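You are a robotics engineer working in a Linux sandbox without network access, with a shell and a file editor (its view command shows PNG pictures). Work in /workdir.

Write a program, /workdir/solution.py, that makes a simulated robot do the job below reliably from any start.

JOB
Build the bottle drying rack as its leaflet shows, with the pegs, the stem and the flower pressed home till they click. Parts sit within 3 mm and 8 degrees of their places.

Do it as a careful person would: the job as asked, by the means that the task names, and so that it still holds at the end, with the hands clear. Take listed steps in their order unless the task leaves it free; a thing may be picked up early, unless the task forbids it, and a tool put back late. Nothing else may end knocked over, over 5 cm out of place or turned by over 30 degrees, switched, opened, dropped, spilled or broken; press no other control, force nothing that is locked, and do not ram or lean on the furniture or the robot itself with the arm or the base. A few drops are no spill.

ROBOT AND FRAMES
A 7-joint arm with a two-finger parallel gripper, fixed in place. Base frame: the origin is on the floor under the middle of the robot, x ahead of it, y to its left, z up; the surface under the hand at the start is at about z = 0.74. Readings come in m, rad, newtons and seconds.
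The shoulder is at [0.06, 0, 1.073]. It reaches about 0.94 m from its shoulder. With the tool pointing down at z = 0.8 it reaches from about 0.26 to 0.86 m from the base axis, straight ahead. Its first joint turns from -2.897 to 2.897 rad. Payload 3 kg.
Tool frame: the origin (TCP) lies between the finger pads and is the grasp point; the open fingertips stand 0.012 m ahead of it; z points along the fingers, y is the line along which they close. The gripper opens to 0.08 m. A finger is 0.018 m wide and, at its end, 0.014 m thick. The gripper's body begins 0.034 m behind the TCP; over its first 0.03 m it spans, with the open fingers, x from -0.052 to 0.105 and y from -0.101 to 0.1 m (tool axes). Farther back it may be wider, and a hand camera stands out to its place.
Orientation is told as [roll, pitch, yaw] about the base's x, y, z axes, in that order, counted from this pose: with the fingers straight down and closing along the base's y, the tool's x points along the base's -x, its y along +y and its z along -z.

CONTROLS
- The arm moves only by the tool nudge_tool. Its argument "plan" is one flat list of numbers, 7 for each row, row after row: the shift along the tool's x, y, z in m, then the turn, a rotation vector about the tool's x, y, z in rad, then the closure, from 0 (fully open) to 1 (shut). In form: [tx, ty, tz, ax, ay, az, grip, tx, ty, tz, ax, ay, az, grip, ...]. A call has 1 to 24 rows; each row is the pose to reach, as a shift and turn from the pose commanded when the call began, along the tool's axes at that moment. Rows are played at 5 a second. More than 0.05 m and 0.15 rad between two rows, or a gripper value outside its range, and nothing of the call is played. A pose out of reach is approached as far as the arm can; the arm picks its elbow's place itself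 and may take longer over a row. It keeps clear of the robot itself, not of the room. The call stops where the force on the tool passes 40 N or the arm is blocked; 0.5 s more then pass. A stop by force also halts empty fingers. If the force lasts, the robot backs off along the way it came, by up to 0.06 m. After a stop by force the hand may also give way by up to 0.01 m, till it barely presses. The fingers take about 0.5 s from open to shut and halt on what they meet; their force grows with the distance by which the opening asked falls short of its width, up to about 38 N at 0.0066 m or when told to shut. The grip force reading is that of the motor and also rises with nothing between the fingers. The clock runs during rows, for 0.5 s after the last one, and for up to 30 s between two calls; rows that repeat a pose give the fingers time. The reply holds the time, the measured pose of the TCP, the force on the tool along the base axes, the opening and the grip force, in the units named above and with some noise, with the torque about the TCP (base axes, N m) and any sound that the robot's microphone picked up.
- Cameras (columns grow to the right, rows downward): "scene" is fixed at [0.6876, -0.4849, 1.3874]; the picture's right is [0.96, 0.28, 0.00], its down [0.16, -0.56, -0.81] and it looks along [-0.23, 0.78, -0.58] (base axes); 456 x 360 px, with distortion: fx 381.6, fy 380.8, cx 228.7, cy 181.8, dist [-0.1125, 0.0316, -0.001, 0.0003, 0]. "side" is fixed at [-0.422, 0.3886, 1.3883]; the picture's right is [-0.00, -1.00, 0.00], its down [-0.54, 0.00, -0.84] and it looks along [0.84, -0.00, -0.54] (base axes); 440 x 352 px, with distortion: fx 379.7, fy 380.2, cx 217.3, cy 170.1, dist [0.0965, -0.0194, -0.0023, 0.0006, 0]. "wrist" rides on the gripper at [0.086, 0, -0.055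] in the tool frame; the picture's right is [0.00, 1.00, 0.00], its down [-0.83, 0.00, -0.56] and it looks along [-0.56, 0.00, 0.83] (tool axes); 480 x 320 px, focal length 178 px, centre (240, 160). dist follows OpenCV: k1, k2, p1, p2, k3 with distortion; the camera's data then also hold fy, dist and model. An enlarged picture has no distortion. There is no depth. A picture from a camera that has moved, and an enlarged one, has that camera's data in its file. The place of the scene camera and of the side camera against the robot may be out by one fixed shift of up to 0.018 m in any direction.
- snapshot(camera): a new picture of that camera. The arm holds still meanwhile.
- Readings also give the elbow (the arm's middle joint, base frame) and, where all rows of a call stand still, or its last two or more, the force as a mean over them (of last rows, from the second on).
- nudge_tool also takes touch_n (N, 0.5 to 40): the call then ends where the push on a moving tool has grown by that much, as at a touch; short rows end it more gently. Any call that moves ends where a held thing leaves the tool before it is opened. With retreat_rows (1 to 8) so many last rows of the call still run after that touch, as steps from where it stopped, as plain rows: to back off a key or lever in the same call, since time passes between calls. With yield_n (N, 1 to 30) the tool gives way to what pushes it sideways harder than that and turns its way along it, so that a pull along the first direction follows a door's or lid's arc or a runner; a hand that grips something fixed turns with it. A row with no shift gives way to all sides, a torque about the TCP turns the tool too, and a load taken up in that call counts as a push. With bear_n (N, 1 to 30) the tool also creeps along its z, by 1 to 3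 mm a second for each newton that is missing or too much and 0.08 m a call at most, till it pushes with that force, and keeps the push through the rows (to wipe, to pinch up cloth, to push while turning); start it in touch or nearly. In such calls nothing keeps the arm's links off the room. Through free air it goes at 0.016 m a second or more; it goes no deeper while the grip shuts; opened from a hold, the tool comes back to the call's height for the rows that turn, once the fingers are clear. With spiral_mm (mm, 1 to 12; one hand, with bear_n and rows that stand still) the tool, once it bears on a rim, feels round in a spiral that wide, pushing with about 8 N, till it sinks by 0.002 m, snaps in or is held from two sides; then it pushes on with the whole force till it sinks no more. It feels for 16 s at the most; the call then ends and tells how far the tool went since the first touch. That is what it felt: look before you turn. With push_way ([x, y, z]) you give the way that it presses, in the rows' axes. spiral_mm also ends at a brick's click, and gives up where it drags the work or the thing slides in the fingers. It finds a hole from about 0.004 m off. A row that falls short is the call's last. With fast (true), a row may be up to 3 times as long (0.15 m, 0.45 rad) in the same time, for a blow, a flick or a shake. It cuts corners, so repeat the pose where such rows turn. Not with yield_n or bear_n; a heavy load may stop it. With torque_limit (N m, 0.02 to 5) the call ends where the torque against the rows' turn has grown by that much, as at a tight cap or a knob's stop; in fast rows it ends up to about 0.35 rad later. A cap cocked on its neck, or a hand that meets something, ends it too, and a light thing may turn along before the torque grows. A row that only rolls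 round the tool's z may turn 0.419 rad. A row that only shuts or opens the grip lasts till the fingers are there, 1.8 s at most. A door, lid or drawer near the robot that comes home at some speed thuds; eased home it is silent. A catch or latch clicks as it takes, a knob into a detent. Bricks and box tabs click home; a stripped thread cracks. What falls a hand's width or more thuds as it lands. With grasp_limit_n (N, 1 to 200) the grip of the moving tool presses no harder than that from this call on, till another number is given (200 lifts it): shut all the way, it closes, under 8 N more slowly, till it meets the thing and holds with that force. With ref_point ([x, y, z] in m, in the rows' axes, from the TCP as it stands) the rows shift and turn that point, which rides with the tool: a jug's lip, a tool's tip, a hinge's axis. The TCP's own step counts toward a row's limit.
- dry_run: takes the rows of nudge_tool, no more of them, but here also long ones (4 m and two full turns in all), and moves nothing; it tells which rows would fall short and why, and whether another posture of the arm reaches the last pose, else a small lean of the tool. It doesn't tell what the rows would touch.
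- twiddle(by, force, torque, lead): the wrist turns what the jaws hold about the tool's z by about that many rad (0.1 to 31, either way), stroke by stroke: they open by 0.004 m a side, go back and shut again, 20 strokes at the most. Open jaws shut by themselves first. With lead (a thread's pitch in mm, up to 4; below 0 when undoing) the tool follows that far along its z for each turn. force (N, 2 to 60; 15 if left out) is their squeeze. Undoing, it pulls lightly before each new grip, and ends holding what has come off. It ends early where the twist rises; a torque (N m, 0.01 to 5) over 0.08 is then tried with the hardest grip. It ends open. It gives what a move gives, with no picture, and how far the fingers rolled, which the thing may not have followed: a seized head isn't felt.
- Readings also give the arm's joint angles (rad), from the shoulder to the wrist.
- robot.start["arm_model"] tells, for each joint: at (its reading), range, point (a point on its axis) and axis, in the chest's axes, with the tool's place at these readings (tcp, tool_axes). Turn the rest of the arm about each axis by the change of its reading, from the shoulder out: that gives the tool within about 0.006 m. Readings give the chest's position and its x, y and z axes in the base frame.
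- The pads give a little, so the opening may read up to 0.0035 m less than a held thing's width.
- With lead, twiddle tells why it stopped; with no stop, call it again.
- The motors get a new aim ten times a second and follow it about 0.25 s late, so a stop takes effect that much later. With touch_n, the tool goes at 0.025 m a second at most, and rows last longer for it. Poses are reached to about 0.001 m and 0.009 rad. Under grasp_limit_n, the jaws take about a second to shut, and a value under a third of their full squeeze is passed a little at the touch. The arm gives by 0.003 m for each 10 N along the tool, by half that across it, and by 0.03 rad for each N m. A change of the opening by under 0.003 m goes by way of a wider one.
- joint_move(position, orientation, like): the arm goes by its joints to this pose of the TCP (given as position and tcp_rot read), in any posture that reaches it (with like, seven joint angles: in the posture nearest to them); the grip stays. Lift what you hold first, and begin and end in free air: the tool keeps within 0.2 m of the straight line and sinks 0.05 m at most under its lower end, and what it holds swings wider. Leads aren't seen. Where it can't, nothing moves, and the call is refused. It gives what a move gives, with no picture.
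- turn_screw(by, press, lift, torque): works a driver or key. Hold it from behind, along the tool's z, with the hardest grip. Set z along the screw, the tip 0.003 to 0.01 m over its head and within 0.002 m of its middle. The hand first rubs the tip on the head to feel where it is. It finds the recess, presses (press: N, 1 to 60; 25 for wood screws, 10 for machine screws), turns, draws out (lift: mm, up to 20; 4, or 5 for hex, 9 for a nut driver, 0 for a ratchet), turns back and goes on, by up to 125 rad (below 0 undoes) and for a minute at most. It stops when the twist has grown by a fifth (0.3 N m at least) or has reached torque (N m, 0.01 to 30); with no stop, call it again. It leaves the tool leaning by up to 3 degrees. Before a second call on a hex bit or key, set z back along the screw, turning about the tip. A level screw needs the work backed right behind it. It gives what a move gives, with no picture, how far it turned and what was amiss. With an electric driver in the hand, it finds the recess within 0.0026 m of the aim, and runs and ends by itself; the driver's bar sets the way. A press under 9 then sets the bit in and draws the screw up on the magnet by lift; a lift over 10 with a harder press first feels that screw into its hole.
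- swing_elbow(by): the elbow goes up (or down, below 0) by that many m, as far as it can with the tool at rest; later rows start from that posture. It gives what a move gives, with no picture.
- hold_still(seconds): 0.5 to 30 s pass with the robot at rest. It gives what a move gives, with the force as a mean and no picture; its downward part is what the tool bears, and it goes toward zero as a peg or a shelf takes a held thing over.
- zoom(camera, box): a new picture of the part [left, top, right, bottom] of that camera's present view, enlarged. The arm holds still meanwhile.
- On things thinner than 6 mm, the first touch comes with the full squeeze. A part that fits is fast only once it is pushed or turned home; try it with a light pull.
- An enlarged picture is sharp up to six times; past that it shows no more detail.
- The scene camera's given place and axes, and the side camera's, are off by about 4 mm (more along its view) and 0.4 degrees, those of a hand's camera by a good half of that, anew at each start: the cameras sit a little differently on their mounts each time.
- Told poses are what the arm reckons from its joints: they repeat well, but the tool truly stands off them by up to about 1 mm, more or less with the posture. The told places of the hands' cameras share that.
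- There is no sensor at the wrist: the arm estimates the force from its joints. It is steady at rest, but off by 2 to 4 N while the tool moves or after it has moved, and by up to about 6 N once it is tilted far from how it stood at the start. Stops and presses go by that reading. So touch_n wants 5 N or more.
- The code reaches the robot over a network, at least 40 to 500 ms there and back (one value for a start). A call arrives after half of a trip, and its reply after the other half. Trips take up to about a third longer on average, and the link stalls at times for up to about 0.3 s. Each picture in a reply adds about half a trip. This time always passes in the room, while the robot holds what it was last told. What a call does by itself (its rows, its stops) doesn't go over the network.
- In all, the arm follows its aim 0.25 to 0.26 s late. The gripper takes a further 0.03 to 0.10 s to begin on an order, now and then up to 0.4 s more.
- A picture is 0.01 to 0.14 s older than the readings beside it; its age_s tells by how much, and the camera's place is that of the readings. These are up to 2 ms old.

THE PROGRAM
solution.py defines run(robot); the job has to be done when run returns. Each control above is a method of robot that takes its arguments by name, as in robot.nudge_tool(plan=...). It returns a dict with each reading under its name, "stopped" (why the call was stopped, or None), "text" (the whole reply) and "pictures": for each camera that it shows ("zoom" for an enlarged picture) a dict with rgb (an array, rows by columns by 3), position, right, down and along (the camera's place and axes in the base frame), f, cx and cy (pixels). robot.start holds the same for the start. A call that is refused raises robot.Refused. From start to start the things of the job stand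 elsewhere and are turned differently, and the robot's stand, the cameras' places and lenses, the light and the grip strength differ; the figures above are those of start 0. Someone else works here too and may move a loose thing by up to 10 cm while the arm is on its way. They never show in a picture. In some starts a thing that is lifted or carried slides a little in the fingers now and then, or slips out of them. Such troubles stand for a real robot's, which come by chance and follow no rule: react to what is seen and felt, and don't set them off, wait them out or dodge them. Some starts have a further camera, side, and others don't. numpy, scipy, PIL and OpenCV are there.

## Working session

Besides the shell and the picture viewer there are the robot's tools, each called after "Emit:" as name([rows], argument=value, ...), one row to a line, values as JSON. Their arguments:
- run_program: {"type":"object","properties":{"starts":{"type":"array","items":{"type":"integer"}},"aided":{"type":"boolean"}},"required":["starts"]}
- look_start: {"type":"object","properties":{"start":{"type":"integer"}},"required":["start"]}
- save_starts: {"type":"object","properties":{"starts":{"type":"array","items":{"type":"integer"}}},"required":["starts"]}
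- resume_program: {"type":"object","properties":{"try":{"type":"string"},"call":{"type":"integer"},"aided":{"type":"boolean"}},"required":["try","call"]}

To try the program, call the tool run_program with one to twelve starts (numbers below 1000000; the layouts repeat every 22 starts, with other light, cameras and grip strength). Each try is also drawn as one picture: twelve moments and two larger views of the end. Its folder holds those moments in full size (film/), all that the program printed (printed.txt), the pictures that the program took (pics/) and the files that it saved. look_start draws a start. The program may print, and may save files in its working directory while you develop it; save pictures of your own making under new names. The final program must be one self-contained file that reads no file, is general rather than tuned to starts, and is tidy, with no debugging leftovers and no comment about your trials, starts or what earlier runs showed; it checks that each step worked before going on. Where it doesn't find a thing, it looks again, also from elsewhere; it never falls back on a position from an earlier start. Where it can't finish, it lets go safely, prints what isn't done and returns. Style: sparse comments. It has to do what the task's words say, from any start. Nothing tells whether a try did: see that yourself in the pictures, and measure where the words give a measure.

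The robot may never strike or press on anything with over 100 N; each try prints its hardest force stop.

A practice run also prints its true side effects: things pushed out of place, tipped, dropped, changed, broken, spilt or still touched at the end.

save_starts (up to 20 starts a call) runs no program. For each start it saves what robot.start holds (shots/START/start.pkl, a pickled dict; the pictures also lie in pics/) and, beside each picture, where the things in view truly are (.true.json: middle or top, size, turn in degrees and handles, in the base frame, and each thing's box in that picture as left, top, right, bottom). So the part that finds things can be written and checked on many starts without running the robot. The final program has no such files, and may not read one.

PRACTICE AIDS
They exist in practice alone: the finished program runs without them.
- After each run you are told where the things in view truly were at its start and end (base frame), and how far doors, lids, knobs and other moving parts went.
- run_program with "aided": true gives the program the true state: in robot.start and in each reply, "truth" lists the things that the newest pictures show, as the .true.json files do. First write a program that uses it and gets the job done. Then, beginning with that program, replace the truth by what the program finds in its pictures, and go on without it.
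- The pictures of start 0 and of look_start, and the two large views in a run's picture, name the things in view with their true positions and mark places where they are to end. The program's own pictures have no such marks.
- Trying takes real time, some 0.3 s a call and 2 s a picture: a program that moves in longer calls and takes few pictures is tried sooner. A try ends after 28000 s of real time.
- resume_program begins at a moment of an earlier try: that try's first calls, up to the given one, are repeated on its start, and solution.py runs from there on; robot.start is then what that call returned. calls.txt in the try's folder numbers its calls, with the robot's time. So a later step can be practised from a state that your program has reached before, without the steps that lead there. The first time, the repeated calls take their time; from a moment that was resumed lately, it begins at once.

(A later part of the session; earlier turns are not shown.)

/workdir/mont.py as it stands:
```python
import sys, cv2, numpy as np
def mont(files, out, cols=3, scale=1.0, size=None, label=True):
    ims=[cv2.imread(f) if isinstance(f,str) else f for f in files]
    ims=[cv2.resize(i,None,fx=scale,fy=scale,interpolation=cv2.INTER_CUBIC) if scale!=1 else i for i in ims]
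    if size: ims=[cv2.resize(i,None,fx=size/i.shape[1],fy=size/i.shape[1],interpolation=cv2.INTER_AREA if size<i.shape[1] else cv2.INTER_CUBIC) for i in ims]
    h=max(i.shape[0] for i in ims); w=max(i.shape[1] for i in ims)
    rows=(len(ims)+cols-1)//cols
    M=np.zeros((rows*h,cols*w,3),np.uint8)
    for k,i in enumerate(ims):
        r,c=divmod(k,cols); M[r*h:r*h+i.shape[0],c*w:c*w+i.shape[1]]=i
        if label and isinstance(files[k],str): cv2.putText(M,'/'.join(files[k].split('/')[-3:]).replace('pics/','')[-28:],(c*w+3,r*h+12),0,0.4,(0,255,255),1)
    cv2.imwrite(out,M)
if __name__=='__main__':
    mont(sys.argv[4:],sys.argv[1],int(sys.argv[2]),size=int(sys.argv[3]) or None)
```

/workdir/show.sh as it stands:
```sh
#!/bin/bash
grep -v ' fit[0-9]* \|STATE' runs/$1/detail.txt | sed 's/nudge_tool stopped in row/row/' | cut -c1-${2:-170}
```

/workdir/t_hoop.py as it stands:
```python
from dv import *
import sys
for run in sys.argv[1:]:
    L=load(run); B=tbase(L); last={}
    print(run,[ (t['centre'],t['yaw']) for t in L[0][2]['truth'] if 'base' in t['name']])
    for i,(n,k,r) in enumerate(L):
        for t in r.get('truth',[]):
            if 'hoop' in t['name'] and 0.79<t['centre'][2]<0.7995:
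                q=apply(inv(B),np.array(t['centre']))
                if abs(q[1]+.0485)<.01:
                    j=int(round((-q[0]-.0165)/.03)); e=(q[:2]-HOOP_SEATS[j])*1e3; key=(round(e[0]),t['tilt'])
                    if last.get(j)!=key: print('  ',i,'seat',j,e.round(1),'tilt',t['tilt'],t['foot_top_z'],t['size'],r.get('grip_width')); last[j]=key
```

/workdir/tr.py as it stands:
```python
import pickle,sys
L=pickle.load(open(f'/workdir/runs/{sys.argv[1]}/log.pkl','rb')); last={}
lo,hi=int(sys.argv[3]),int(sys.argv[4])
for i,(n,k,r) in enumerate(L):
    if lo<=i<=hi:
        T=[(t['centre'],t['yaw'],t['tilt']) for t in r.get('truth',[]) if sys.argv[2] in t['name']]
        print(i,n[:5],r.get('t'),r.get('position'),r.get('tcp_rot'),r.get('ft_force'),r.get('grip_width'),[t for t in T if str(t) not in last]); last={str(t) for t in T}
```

```bash
cd /workdir; ./show.sh 017_start7 | head -52; python3 t_hoop.py 017_start7 017_start4
```

```text
#38 hoop at [0.2402 0.4987 0.7436] lean 3 wrist -1.22 tilt 0.05 stretch 0.440 room [0.0125 0.0329] grasp [0.    0.    0.073] 0.00 later 0.02 0.1s
#53    entered -0.0016 of 0.0132 False [0.3, 0.8, 0.8]
#57    inspected hoop 0.83 [-0.1 -0.  -0.8 -0.1  1.1  0.8]
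#57 hoop at [0.2079 0.5303 0.7436] lean 3 wrist -1.29 tilt 0.05 stretch 0.459 room [0.0124 0.0332] grasp [0.    0.    0.073] 0.00 later 0.59 0.4s
#72    entered -0.0015 of 0.0132 False [0.5, 0.6, 1.8]
#76    inspected hoop 0.86 [-0.2 -0.3 -0.6  1.  -0.3  0.2]
#76 hoop at [0.1758 0.5629 0.7433] lean 4 wrist -1.35 tilt 0.06 stretch 0.478 room [0.0128 0.0334] grasp [0.    0.    0.073] 0.00 later 0.59 0.3s
#91    entered -0.0013 of 0.0132 False [-1.2, 2.8, 1.6]
#95    inspected hoop 0.83 [-0.1  0.4 -0.5 -1.  -0.1  0.7]
#95 stem at [0.7359 0.2721 0.7461] lean 0 wrist -0.74 tilt 0.00 stretch 0.642 room [0.1024 0.0899] grasp [0.    0.    0.174] 0.00 later 0.00 0.1s
#110      t=189.7 row 9: touch; the commanded pose now lies on the row's line, as far along as th | heard snap [0.592, 0.4573, 0.9385] [-4.8, -3.2, 1.2] 0.0111
#110    entered 0.0043 of 0.012 True [-4.8, -3.2, 1.2]
#112 wide ring at [0.4153 0.7363 0.7396] lean 2 wrist -0.61 tilt 0.41 stretch 0.674 room [0.0479 0.0136] grasp [0.    0.    0.029] 0.15 later 0.00 0.1s
#126    entered 0.0885 of 0.104 False [-3.6, 0.6, 1.2]
#127    slid 0.0444 [-3.1, 1.4, -0.9]
#130    inspected wide ring 0.85 [ 0.6  0.5 -0.2  0.   0.1  0.1]
#130 sleeve at [0.282  0.7305 0.7431] lean 1 wrist -0.06 tilt 0.01 stretch 0.681 room [0.0208 0.0356] grasp [0.    0.    0.034] 0.00 later 0.00 0.1s
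#146    entered 0.0631 of 0.078 False [-0.8, 0.1, 0.7]
#147    slid 0.0156 [-2.0, 0.0, 0.9]
#150    inspected sleeve 0.8 [0.1 0.2 0.8 0.  0.3 0. ]
#150 narrow ring at [0.2445 0.7805 0.7432] lean 2 wrist -1.59 tilt 0.31 stretch 0.679 room [0.1367 0.0339] grasp [0.    0.    0.029] 0.08 later 0.01 0.0s
#166    entered 0.0228 of 0.038 False [-1.7, 1.3, 0.3]
#167    slid 0.0004 [-2.0, 2.4, 1.4]
#170    inspected narrow ring 0.85 [ 0.4 -0.3 -0.3  0.1  0.  -0.2]
#170 flower at [0.3734 0.8239 0.7405] lean 1 wrist 2.59 tilt 0.78 stretch 0.706 room [1.     0.0081] grasp [0.    0.    0.016] 0.67 later 0.30 0.3s
#185    SETBACK the stem is not where it was
#197    SETBACK the stem is not where it was
#209    SETBACK the stem is not where it was
#238 flower at [0.3718 0.8241 0.7406] lean 1 wrist 2.58 tilt 0.79 stretch 0.706 room [1.     0.0077] grasp [0.    0.    0.016] 0.67 later 0.30 0.3s
#247    SETBACK the grasp missed the flower
#270 flower at [0.3713 0.8234 0.7415] lean 0 wrist 2.62 tilt 0.79 stretch 0.705 room [1.     0.0081] grasp [0.    0.    0.016] 0.67 later 0.29 0.3s
#279    SETBACK the grasp missed the flower
#302 flower at [0.3716 0.8235 0.7413] lean 1 wrist 2.59 tilt 0.79 stretch 0.705 room [1.     0.0083] grasp [0.    0.    0.016] 0.67 later 0.30 0.3s
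#311    SETBACK the grasp missed the flower
#334 flower at [0.3717 0.8238 0.7403] lean 1 wrist 1.95 tilt 0.81 stretch 0.708 room [1.     0.0056] grasp [0.    0.    0.016] 0.67 later 0.20 0.3s
#343    SETBACK the grasp missed the flower
#366 flower at [0.3717 0.8234 0.741 ] lean 1 wrist 2.60 tilt 0.78 stretch 0.705 room [1.     0.0081] grasp [0.    0.    0.016] 0.67 later 0.29 0.3s
#375    SETBACK the grasp missed the flower
017_start7 [([0.49, 0.403, 0.756], -125.0)]
   53 seat 0 [1.8 1.6] tilt 1 [0.759, 0.837] [0.008, 0.076, 0.077] 0.0066
   72 seat 1 [ 1.3 -0.3] tilt 1 [0.759, 0.837] [0.008, 0.076, 0.077] 0.0066
   73 seat 1 [ 1.3 -0.3] tilt 0 [0.759, 0.836] [0.008, 0.076, 0.077] 0.009
   91 seat 2 [1.5 2.1] tilt 1 [0.759, 0.837] [0.008, 0.076, 0.077] 0.0066
   92 seat 2 [1.3 0.7] tilt 0 [0.759, 0.836] [0.008, 0.076, 0.077] 0.0093
017_start4 [([0.508, -0.161, 0.756], -86.0)]
   101 seat 0 [ 2.  -0.6] tilt 3 [0.759, 0.839] [0.008, 0.076, 0.077] 0.0065
   102 seat 0 [3.1 0.3] tilt 1 [0.759, 0.836] [0.008, 0.076, 0.077] 0.0092
   103 seat 0 [5.1 0.2] tilt 5 [0.759, 0.836] [0.008, 0.076, 0.077] 0.0181
   104 seat 0 [6.1 0.1] tilt 8 [0.758, 0.836] [0.008, 0.076, 0.077] 0.0181
   112 seat 0 [6.1 0.1] tilt 9 [0.758, 0.836] [0.008, 0.076, 0.077] 0.0067
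   113 seat 0 [2.2 1.4] tilt 1 [0.759, 0.837] [0.008, 0.076, 0.077] 0.0067
   114 seat 0 [3.2 1.3] tilt 1 [0.759, 0.836] [0.008, 0.076, 0.077] 0.0092
   115 seat 0 [4.2 1.2] tilt 3 [0.759, 0.836] [0.008, 0.076, 0.077] 0.0184
   131 seat 1 [2.  0.5] tilt 1 [0.759, 0.836] [0.008, 0.076, 0.077] 0.0067
   132 seat 1 [1.  0.6] tilt 1 [0.759, 0.836] [0.008, 0.076, 0.077] 0.0095
   150 seat 2 [ 1.9 -0.4] tilt 1 [0.76, 0.838] [0.008, 0.076, 0.077] 0.0067
   151 seat 2 [1.  0.7] tilt 1 [0.759, 0.836] [0.008, 0.076, 0.077] 0.0097
   152 seat 2 [-0.   0.7] tilt 3 [0.759, 0.836] [0.008, 0.076, 0.077] 0.0175
   168 seat 0 [3.2 1.3] tilt 4 [0.759, 0.836] [0.008, 0.076, 0.077] 0.0111
```

```bash
cd /workdir && ./show.sh 017_start4 | head -75
```

```text
#38 hoop at [0.3706 0.1061 0.7443] lean 3 wrist -1.11 tilt 0.06 stretch 0.239 room [0.0124 0.0335] grasp [0.    0.    0.073] 0.00 later 0.00 0.0s
#52      t=95.3 row 6: touch; the commanded pose now lies on the row's line, as far along as th | heard None [0.4598, -0.1519, 0.8438] [1.9, 1.2, 0.2] 0.0067
#52    entered 0.0112 of 0.0132 False [1.9, 1.2, 0.2]
#57      t=100.2 row 7: touch; the commanded pose now lies on the row's line, as far along as th | heard None [0.4599, -0.1506, 0.8429] [1.8, 0.6, -0.2] 0.0067
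#57    entered 0.0105 of 0.0132 False [1.8, 0.6, -0.2]
#62      t=105.0 row 7: touch; the commanded pose now lies on the row's line, as far along as th | heard None [0.4576, -0.1507, 0.843] [2.1, 1.4, 1.7] 0.0067
#62    entered 0.0105 of 0.0132 False [2.1, 1.4, 1.7]
#67      t=109.8 row 6: touch; the commanded pose now lies on the row's line, as far along as th | heard None [0.4604, -0.1506, 0.8428] [0.1, 0.1, 0.5] 0.0067
#67    entered 0.0101 of 0.0132 False [0.1, 0.1, 0.5]
#72      t=114.5 row 5: touch; the commanded pose now lies on the row's line, as far along as th | heard None [0.4555, -0.151, 0.8458] [1.2, 0.8, 0.2] 0.0067
#72    entered 0.0129 of 0.0132 False [1.2, 0.8, 0.2]
#77      t=119.2 row 6: touch; the commanded pose now lies on the row's line, as far along as th | heard None [0.4635, -0.1504, 0.845] [1.9, 0.7, 0.7] 0.0067
#77    entered 0.0123 of 0.0132 False [1.9, 0.7, 0.7]
#78    SETBACK the hoop does not go in
#91      t=146.3 row 6: touch; the commanded pose now lies on the row's line, as far along as th | heard None [0.4585, -0.151, 0.8438] [1.0, 1.2, -0.4] 0.0065
#91    entered 0.0111 of 0.0132 False [1.0, 1.2, -0.4]
#96      t=151.1 row 6: touch; the commanded pose now lies on the row's line, as far along as th | heard None [0.4582, -0.1515, 0.8436] [0.4, 0.9, -1.3] 0.0065
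#96    entered 0.011 of 0.0132 False [0.4, 0.9, -1.3]
#101      t=156.9 row 10: touch; the commanded pose now lies on the row's line, as far along as t | heard None [0.4574, -0.1511, 0.8342] [0.3, 0.2, 0.2] 0.0065
#101    entered 0.0015 of 0.0132 False [0.3, 0.2, 0.2]
#105    inspected hoop 0.8 [-0.9  1.2 -1.2  0.4  8.1  0.1]
#105 hoop at [ 0.4606 -0.1509  0.7586] lean 8 wrist -0.33 tilt 0.14 stretch 0.359 room [0.0481 0.0788] grasp [0.    0.    0.073] 0.00 later 0.00 0.0s
#117    inspected hoop 0.79 [-0.1 -0.  -0.8  0.4  3.3 -0. ]
#117 hoop at [0.371  0.151  0.7444] lean 3 wrist -1.24 tilt 0.06 stretch 0.255 room [0.0126 0.0333] grasp [0.    0.    0.073] 0.00 later 0.58 0.4s
#131    entered -0.0012 of 0.0132 False [2.8, 1.7, 2.2]
#135    inspected hoop 0.85 [ 0.1 -0.2 -1.2  0.9 -0.8  1.3]
#135 hoop at [0.3711 0.1929 0.7446] lean 1 wrist -1.35 tilt 0.02 stretch 0.281 room [0.0109 0.031 ] grasp [0.    0.    0.073] 0.00 later 0.58 0.3s
#149      t=218.8 row 7: touch; the commanded pose now lies on the row's line, as far along as th | heard None [0.4547, -0.0896, 0.8411] [0.2, 0.9, -0.2] 0.0067
#149    entered 0.0091 of 0.0132 False [0.2, 0.9, -0.2]
#150    slid 0.0005 [-0.1, 1.0, 2.0]
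#154    inspected hoop 0.82 [ 0.3 -0.  -0.7  0.5 -2.4  0.3]
#154 stem at [ 0.5789 -0.4268  0.7467] lean 0 wrist -0.67 tilt 0.00 stretch 0.586 room [0.0974 0.0933] grasp [0.    0.    0.174] 0.00 later 0.00 0.1s
#168      t=243.3 row 8: touch; the commanded pose now lies on the row's line, as far along as th | heard snap [0.5531, -0.0521, 0.9396] [-0.9, 2.9, -1.2] 0.0111
#168    entered 0.0049 of 0.012 True [-0.9, 2.9, -1.2]
#170 wide ring at [0.6982 0.1835 0.7393] lean 2 wrist -2.64 tilt 0.04 stretch 0.577 room [1.     0.0547] grasp [0.    0.    0.029] 0.00 later 0.00 0.0s
#186    entered 0.0896 of 0.104 False [1.0, 0.6, -1.2]
#187    slid 0.0476 [0.7, 1.2, -0.7]
#190    inspected wide ring 0.83 [-0.4 -0.  -0.3  0.2  0.1  0.3]
#190 sleeve at [0.5135 0.2581 0.7446] lean 1 wrist -0.57 tilt 0.02 stretch 0.443 room [0.0675 0.0395] grasp [0.    0.    0.034] 0.00 later 0.00 0.1s
#199      t=291.6 row 9: the held thing left the tool; the commanded pose is now the measured one | heard thud [0.5142, 0.2416, 1.0232] [0.4, 0.1, -0.4] 0.0
#199    SETBACK stopped in row 9: the held thing left the tool; the commanded pose is now the measured one
#228    SETBACK no sleeve is within reach
#258 sleeve at [0.4865 0.2571 0.7432] lean 2 wrist 1.50 tilt 0.03 stretch 0.416 room [0.0552 0.0327] grasp [0.    0.    0.034] 0.00 later 0.00 0.1s
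#263    SETBACK the sleeve is not where it was
#293    SETBACK no sleeve is within reach
#331 sleeve at [0.4559 0.2587 0.7521] lean 89 wrist -1.39 tilt 0.61 stretch 0.535 room [0.0639 0.0226] grasp [0.    0.    0.034] 0.69 later 0.24 2.1s
#339      t=593.1 row 4: touch; the commanded pose now lies on the row's line, as far along as th | heard None [0.4903, 0.2574, 0.7593] [2.1, 2.4, 2.8] 0.037
#344    SETBACK the base is not where it was
#354    SETBACK the base is not where it was
#357      t=640.2 row 19: touch; the commanded pose now lies on the row's line, as far along as t | heard None [0.4907, 0.2581, 0.7622] [1.7, 2.8, 2.3] 0.0192
#389    SETBACK no sleeve is within reach
#427 sleeve at [0.4565 0.262  0.7526] lean 90 wrist -1.40 tilt 0.61 stretch 0.538 room [0.0647 0.0226] grasp [0.    0.    0.034] 0.69 later 0.25 2.1s
#435      t=810.2 row 4: touch; the commanded pose now lies on the row's line, as far along as th | heard None [0.4903, 0.2607, 0.7594] [1.1, 2.9, 2.1] 0.0373
#440    SETBACK the base is not where it was
```

```bash
cd /workdir && sed -n 4,32p runs/017_start4/detail.txt | cut -c1-140; python3 tr.py 017_start4 hoop 43 54 | cut -c1-200; python3 mont.py v/a1.png 2 800 runs/017_start4/fits/{004,008,010,012}.jpg
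```

```text
#38      fit003 base q 0.85 reach 0.002 d(tool) [-0.1 -0.1  0.1] mm rot [-0. -0. -0.] deg z 0.7399
#38      fit004 base q 0.86 reach 0.002 d(tool) [-0.1  0.1 -0.1] mm rot [-0.  0.  0.] deg z 0.7401
#38      fit005 base q 0.85 reach 0.002 d(tool) [-0.   0.2  0.2] mm rot [-0. -0. -0.] deg z 0.7398
#38      fit006 base q 0.85 reach 0.002 d(tool) [ 0.2 -0.1  0.3] mm rot [-0.   0.   0.1] deg z 0.7397
#38      fit007 base q 0.86 reach 0.002 d(tool) [-0.3  0.1  0.1] mm rot [ 0.  0. -0.] deg z 0.7398
#38      fit008 base q 0.86 reach 0.002 d(tool) [ 0.8 -0.1 -0.4] mm rot [-0.  0. -0.] deg z 0.7403
#38 STATE pick hoop
#38 hoop at [0.3706 0.1061 0.7443] lean 3 wrist -1.11 tilt 0.06 stretch 0.239 room [0.0124 0.0335] grasp [0.    0.    0.073] 0.00 later 0.00
#40      fit009 hoop q 0.80 reach 0.003 d(tool) [-0.9 -0.4  0.2] mm rot [-0.5  0.5 -0.8] deg z 0.7441
#42      fit010 hoop q 0.78 reach 0.003 d(tool) [-0.5 -0.2  0.6] mm rot [ 0.5 -0.1  0.4] deg z 0.7435
#42      fit011 hoop q 0.77 reach 0.003 d(tool) [ 0.1  0.  -0.5] mm rot [-0.1 -0.4 -0.1] deg z 0.7440
#46 STATE install hoop
#48      fit012 base q 0.84 reach 0.004 d(tool) [ 0.1 -0.5  0. ] mm rot [-0.   0.  -0.1] deg z 0.7400
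#48      fit013 hoop q 0.69 reach 0.003 d(tool) [0.8 0.9 0.2] mm rot [-1.7  0.4 -1.9] deg z 0.8127
#50      fit014 base q 0.84 reach 0.002 d(tool) [ 0.3  0.3 -0. ] mm rot [-0.1  0.   0.1] deg z 0.7400
#50      fit015 hoop q 0.71 reach 0.003 d(tool) [ 0.2  1.4 -0.1] mm rot [-0.3  0.2 -1.5] deg z 0.7846
#52      t=95.3 nudge_tool stopped in row 6: touch; the commanded pose now lies on the row's line, as far along as th | heard None [0.4598, 
#52    entered 0.0112 of 0.0132 False [1.9, 1.2, 0.2]
#55      fit016 base q 0.86 reach 0.002 d(tool) [-0.1  0.   0.1] mm rot [-0.  0. -0.] deg z 0.7399
#55      fit017 hoop q 0.70 reach 0.003 d(tool) [-0.1  0.6 -0.1] mm rot [-0.9  0.1  0.7] deg z 0.7851
#57      t=100.2 nudge_tool stopped in row 7: touch; the commanded pose now lies on the row's line, as far along as th | heard None [0.4599,
#57    entered 0.0105 of 0.0132 False [1.8, 0.6, -0.2]
#60      fit018 base q 0.85 reach 0.002 d(tool) [ 0.2 -0.  -0. ] mm rot [-0.  0. -0.] deg z 0.7399
#60      fit019 hoop q 0.69 reach 0.003 d(tool) [0.1 0.  0. ] mm rot [-0.2  0.2  0.3] deg z 0.7842
#62      t=105.0 nudge_tool stopped in row 7: touch; the commanded pose now lies on the row's line, as far along as th | heard None [0.4576,
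#62    entered 0.0105 of 0.0132 False [2.1, 1.4, 1.7]
#65      fit020 base q 0.85 reach 0.002 d(tool) [-0.2 -0.  -0.3] mm rot [-0. -0.  0.] deg z 0.7402
#65      fit021 hoop q 0.70 reach 0.003 d(tool) [-0.1  0.3 -0.1] mm rot [-0.5  0.1  0.4] deg z 0.7844
#67      t=109.8 nudge_tool stopped in row 6: touch; the commanded pose now lies on the row's line, as far along as th | heard None [0.4604,
43 nudge 82.5 [0.371, 0.0988, 0.8502] [0.063, -0.007, 0.0] [0.5, 2.3, -1.0] 0.0257 [([0.371, 0.285, 0.782], -90.0, 3), ([0.371, 0.24, 0.782], -90.0, 3), ([0.371, 0.195, 0.782], -90.0, 3), ([0.371, 0.1
44 nudge 84.9 [0.3716, 0.1006, 0.8165] [0.063, -0.007, 0.0] [0.7, 1.9, -0.3] 0.0257 []
45 nudge 85.8 [0.3715, 0.1007, 0.8165] [0.056, -0.002, 0.0] [0.8, 2.3, -2.1] 0.0067 [([0.37, 0.104, 0.783], -90.0, 5)]
46 nudge 87.2 [0.3715, 0.1001, 0.8469] [0.056, -0.002, 0.0] [0.9, 2.7, -1.9] 0.0067 [([0.37, 0.103, 0.813], -90.0, 5)]
47 nudge 91.0 [0.4599, -0.1516, 0.8856] [-0.008, 0.005, 0.075] [0.7, 1.2, 0.4] 0.0067 [([0.459, -0.151, 0.851], -86.0, 1)]
48 snaps None None None None None []
49 nudge 92.3 [0.46, -0.1519, 0.8574] [-0.033, -0.004, 0.042] [1.9, 2.1, -0.5] 0.0067 [([0.459, -0.152, 0.823], -88.0, 0)]
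50 zoom None None None None None [([0.459, -0.152, 0.824], -88.0, 0)]
51 nudge 93.4 [0.4598, -0.1516, 0.8499] [-0.038, -0.01, 0.016] [1.7, 2.3, 0.4] 0.0067 [([0.459, -0.152, 0.816], -89.0, 1)]
52 nudge 95.3 [0.4598, -0.1519, 0.8438] [-0.035, -0.014, 0.016] [1.9, 1.2, 0.2] 0.0067 [([0.459, -0.151, 0.81], -89.0, 1)]
53 nudge 96.4 [0.4598, -0.1514, 0.852] [-0.042, -0.011, 0.015] [1.3, -0.1, -2.4] 0.0067 [([0.459, -0.151, 0.818], -89.0, 1)]
54 nudge 97.2 [0.4596, -0.1512, 0.8578] [-0.042, -0.009, 0.015] [0.2, 0.0, 0.1] 0.0067 [([0.459, -0.151, 0.824], -89.0, 1)]
```

View /workdir/v/a1.png

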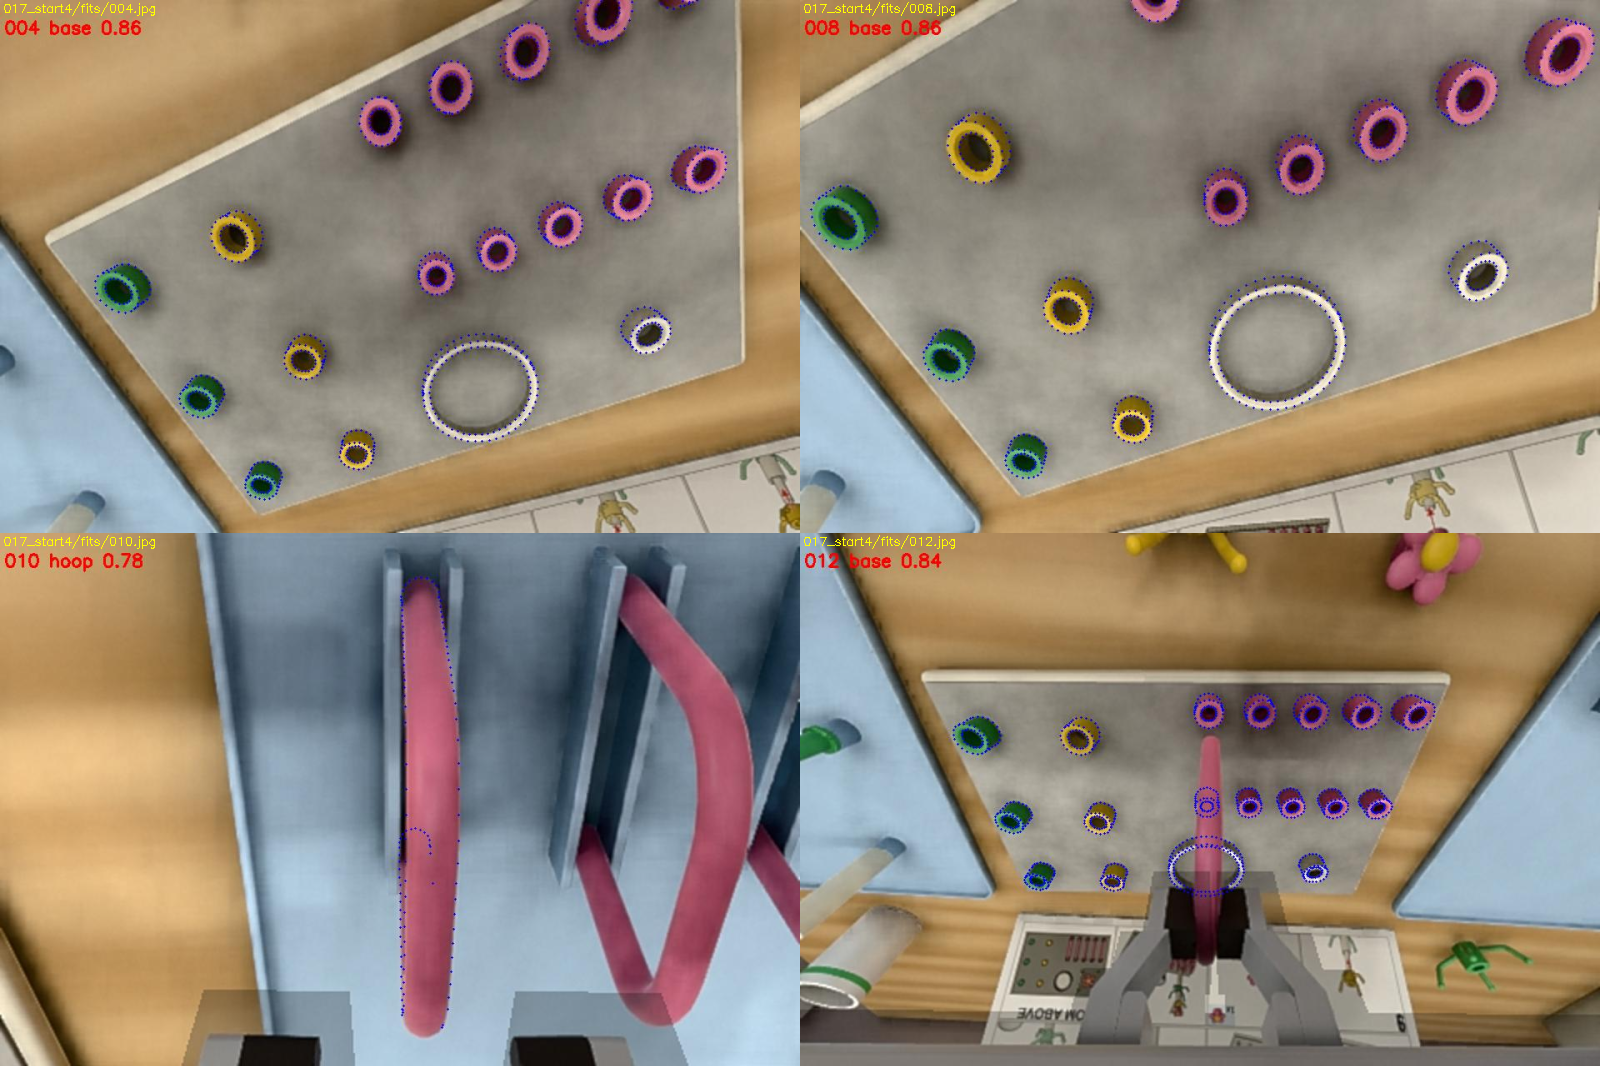

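```bash
cd /workdir && grep -n '^#34[0-4] \|^#354' runs/017_start4/detail.txt | cut -c1-140; grep '^#1[78][0-9] \|^#197\|^#24[0-7]' runs/017_start7/detail.txt | cut -c1-140; python3 tr.py 017_start4 sleeve 197 202 | cut -c1-200;  python3 tr.py 017_start4 sleeve 335 345 | cut -c1-200; python3 tr.py 017_start7 xx 176 186 | cut -c1-200; python3 tr.py 017_start7 xx 209 216 | cut -c1-200;  python3 tr.py 017_start7 xx 244 248 | cut -c1-200
```

```text
308:#341 STATE install sleeve
309:#344      fit238 base q 0.00 reach 0.004 d(tool) [ 0. -0.  0.] mm rot [0. 0. 0.] deg z 0.7399
310:#344    SETBACK the base is not where it was
311:#344 STATE regroup leaflet
316:#354      fit242 base q 0.00 reach 0.004 d(tool) [0. 0. 0.] mm rot [0. 0. 0.] deg z 0.7400
317:#354    SETBACK the base is not where it was
318:#354 STATE regroup leaflet
#170      fit065 narrow ring q 0.85 reach 0.003 d(tool) [0.5 0.3 0.2] mm rot [ 0.2 -0.   0.2] deg z 0.9110
#170    inspected narrow ring 0.85 [ 0.4 -0.3 -0.3  0.1  0.  -0.2]
#170 STATE pick flower
#170 flower at [0.3734 0.8239 0.7405] lean 1 wrist 2.59 tilt 0.78 stretch 0.706 room [1.     0.0081] grasp [0.    0.    0.016] 0.67 later 0.
#173      fit066 flower q 0.82 reach 0.003 d(tool) [-0.7  0.4  1.6] mm rot [ 0.1 -0.2  0.1] deg z 0.7389
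#175      fit067 flower q 0.89 reach 0.003 d(tool) [ 0.1 -0.4 -0.2] mm rot [-0.1  0.8  0.1] deg z 0.7391
#175      fit068 flower q 0.84 reach 0.003 d(tool) [0.  0.  0.1] mm rot [0.1 0.3 0. ] deg z 0.7390
#179 STATE install flower
#183      fit069 base q 0.65 reach 0.004 d(tool) [ 0.  -0.5  0.1] mm rot [-0.2 -0.   0.2] deg z 0.7402
#183      fit070 flower q 0.82 reach 0.003 d(tool) [-0.   2.6  0.6] mm rot [-0.8  0.2  0.5] deg z 0.9894
#185      fit071 stem q 0.00 reach 0.002 d(tool) [ 0. -0.  0.] mm rot [ 0. -0. -0.] deg z 0.7612
#185    SETBACK the stem is not where it was
#185 STATE regroup leaflet
#197      fit077 stem q 0.00 reach 0.002 d(tool) [ 0.  -0.1  0. ] mm rot [0. 0. 0.] deg z 0.7611
#197    SETBACK the stem is not where it was
#197 STATE regroup leaflet
#242      fit084 flower q 0.72 reach 0.003 d(tool) [ 0.5 -0.2  1. ] mm rot [-0.1 -0.4 -0.3] deg z 0.7402
#244      fit085 flower q 0.85 reach 0.003 d(tool) [-0.6  0.3  1.1] mm rot [-0.4 -0.2 -0.2] deg z 0.7389
#244      fit086 flower q 0.79 reach 0.003 d(tool) [-0.6  0.1  0.8] mm rot [-0.2  0.  -0.1] deg z 0.7378
#247    SETBACK the grasp missed the flower
#247 STATE regroup leaflet
197 nudge 287.9 [0.5122, 0.2583, 0.7773] [-0.004, -0.009, 0.737] [0.9, 1.0, 0.7] 0.0197 [([0.513, 0.259, 0.764], -135.0, 0)]
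198 nudge 289.2 [0.512, 0.2582, 0.8072] [-0.004, -0.007, 0.738] [1.2, 1.2, -2.0] 0.0197 [([0.513, 0.259, 0.794], -135.0, 0)]
199 nudge 291.6 [0.5142, 0.2416, 1.0232] [0.002, -0.007, 0.684] [0.4, 0.1, -0.4] 0.0 [([0.475, 0.259, 0.754], -93.0, 90)]
200 nudge 292.9 [0.5133, 0.2432, 1.0233] [0.002, -0.007, 0.688] [0.3, 1.0, -2.0] 0.01 []
201 nudge 294.1 [0.5137, 0.2426, 1.0433] [0.003, -0.009, 0.686] [0.8, 2.9, -1.4] 0.01 []
202 nudge 295.1 [0.514, 0.2432, 1.1205] [0.002, -0.011, 0.688] [0.6, 0.9, -0.9] 0.01 []
335 nudge 588.3 [0.5105, 0.2564, 0.7884] [0.002, 0.613, -0.063] [1.0, 2.3, 2.2] 0.037 [([0.475, 0.259, 0.754], -93.0, 90)]
336 zoom None None None None None []
337 nudge 589.2 [0.5098, 0.2556, 0.7885] [0.002, 0.611, -0.063] [1.5, 3.4, 0.9] 0.037 []
338 nudge 591.6 [0.4899, 0.2574, 0.7603] [0.002, 0.611, -0.063] [0.8, 2.2, 2.7] 0.037 []
339 nudge 593.1 [0.4903, 0.2574, 0.7593] [0.0, 0.613, -0.063] [2.1, 2.4, 2.8] 0.037 []
340 nudge 594.0 [0.4904, 0.2574, 0.7593] [0.0, 0.611, -0.063] [2.8, 1.6, 1.7] 0.02 [([0.475, 0.258, 0.755], -93.0, 90)]
341 nudge 595.4 [0.4902, 0.2569, 0.7895] [0.0, 0.611, -0.063] [1.2, 3.5, 0.4] 0.02 [([0.475, 0.258, 0.785], -93.0, 90)]
342 nudge 600.9 [0.5301, 0.0475, 1.024] [-0.051, -0.452, -0.14] [-1.8, 0.5, -1.4] 0.02 [([0.526, 0.047, 1.008], -34.0, 151)]
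343 nudge 603.1 [0.5493, -0.0511, 1.0241] [-0.005, -0.953, -0.188] [0.7, -0.5, -2.0] 0.02 [([0.553, -0.052, 1.009], -32.0, 180)]
344 snaps None None None None None []
345 nudge 604.5 [0.5483, -0.0507, 1.12] [-0.005, -0.951, -0.187] [0.7, -1.3, -1.6] 0.02 [([0.552, -0.052, 1.105], -32.0, 180)]
176 nudge 299.1 [0.3689, 0.7932, 0.7785] [-0.005, 0.793, -1.705] [-4.9, 0.8, 0.0] 0.0579 []
177 nudge 301.6 [0.3727, 0.817, 0.7563] [-0.007, 0.789, -1.706] [-4.4, 0.5, 4.9] 0.0579 []
178 nudge 303.1 [0.372, 0.8178, 0.7569] [0.0, 0.794, -1.705] [-5.0, 2.2, 4.4] 0.0387 []
179 nudge 304.5 [0.372, 0.8177, 0.7844] [0.002, 0.794, -1.703] [-5.7, 2.6, 0.2] 0.0387 []
180 nudge 310.0 [0.4412, 0.7075, 1.0148] [-0.677, -0.187, 3.089] [-4.9, 2.0, 1.0] 0.0387 []
181 nudge 315.4 [0.5376, 0.5524, 1.0154] [0.703, -0.073, 0.773] [-4.3, 1.4, 0.3] 0.0387 []
182 nudge 319.4 [0.599, 0.4547, 1.0077] [0.007, 0.801, -0.614] [-2.4, 1.0, 1.5] 0.0387 []
183 snaps None None None None None []
184 nudge 320.9 [0.5966, 0.4528, 0.99] [-0.002, 0.796, -0.613] [-2.0, 0.2, 1.6] 0.0387 []
185 zoom None None None None None []
186 nudge 322.5 [0.597, 0.4529, 1.1202] [-0.003, 0.794, -0.612] [-3.4, 0.9, 0.8] 0.0387 []
209 zoom None None None None None []
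210 nudge 378.3 [0.5071, 0.5972, 1.0135] [0.471, -0.508, 1.337] [-2.7, 1.7, -0.5] 0.0387 []
211 nudge 383.7 [0.4095, 0.7539, 1.0135] [-0.663, 0.293, -2.702] [-3.3, -1.0, 0.8] 0.0387 []
212 nudge 387.9 [0.3693, 0.8186, 0.7917] [-0.025, 0.78, -1.7] [-4.6, 1.7, 0.9] 0.0384 []
213 nudge 392.3 [0.3692, 0.8184, 0.7567] [-0.025, 0.782, -1.7] [-4.6, 2.0, 3.3] 0.0384 []
214 nudge 393.3 [0.3691, 0.8183, 0.7561] [-0.021, 0.78, -1.7] [-5.1, 0.8, 5.1] 0.0495 []
215 nudge 394.9 [0.3671, 0.8009, 0.7982] [-0.025, 0.782, -1.702] [-4.4, 1.1, 0.8] 0.0495 []
216 nudge 395.8 [0.3679, 0.801, 0.798] [-0.026, 0.782, -1.702] [-4.9, 1.7, 0.5] 0.0594 []
244 zoom None None None None None []
245 nudge 460.4 [0.3783, 0.7631, 1.0643] [-0.169, 0.698, -1.997] [-5.6, 1.7, 1.7] 0.0576 []
246 nudge 462.9 [0.3815, 0.7849, 1.0389] [-0.169, 0.696, -1.995] [-5.7, 1.8, 1.4] 0.0576 []
247 nudge 464.1 [0.3815, 0.7849, 1.0389] [-0.169, 0.698, -1.997] [-5.7, 1.8, 1.8] 0.0 []
248 nudge 465.1 [0.3815, 0.7849, 1.039] [-0.169, 0.698, -1.997] [-5.7, 2.0, 1.6] 0.0099 []
```

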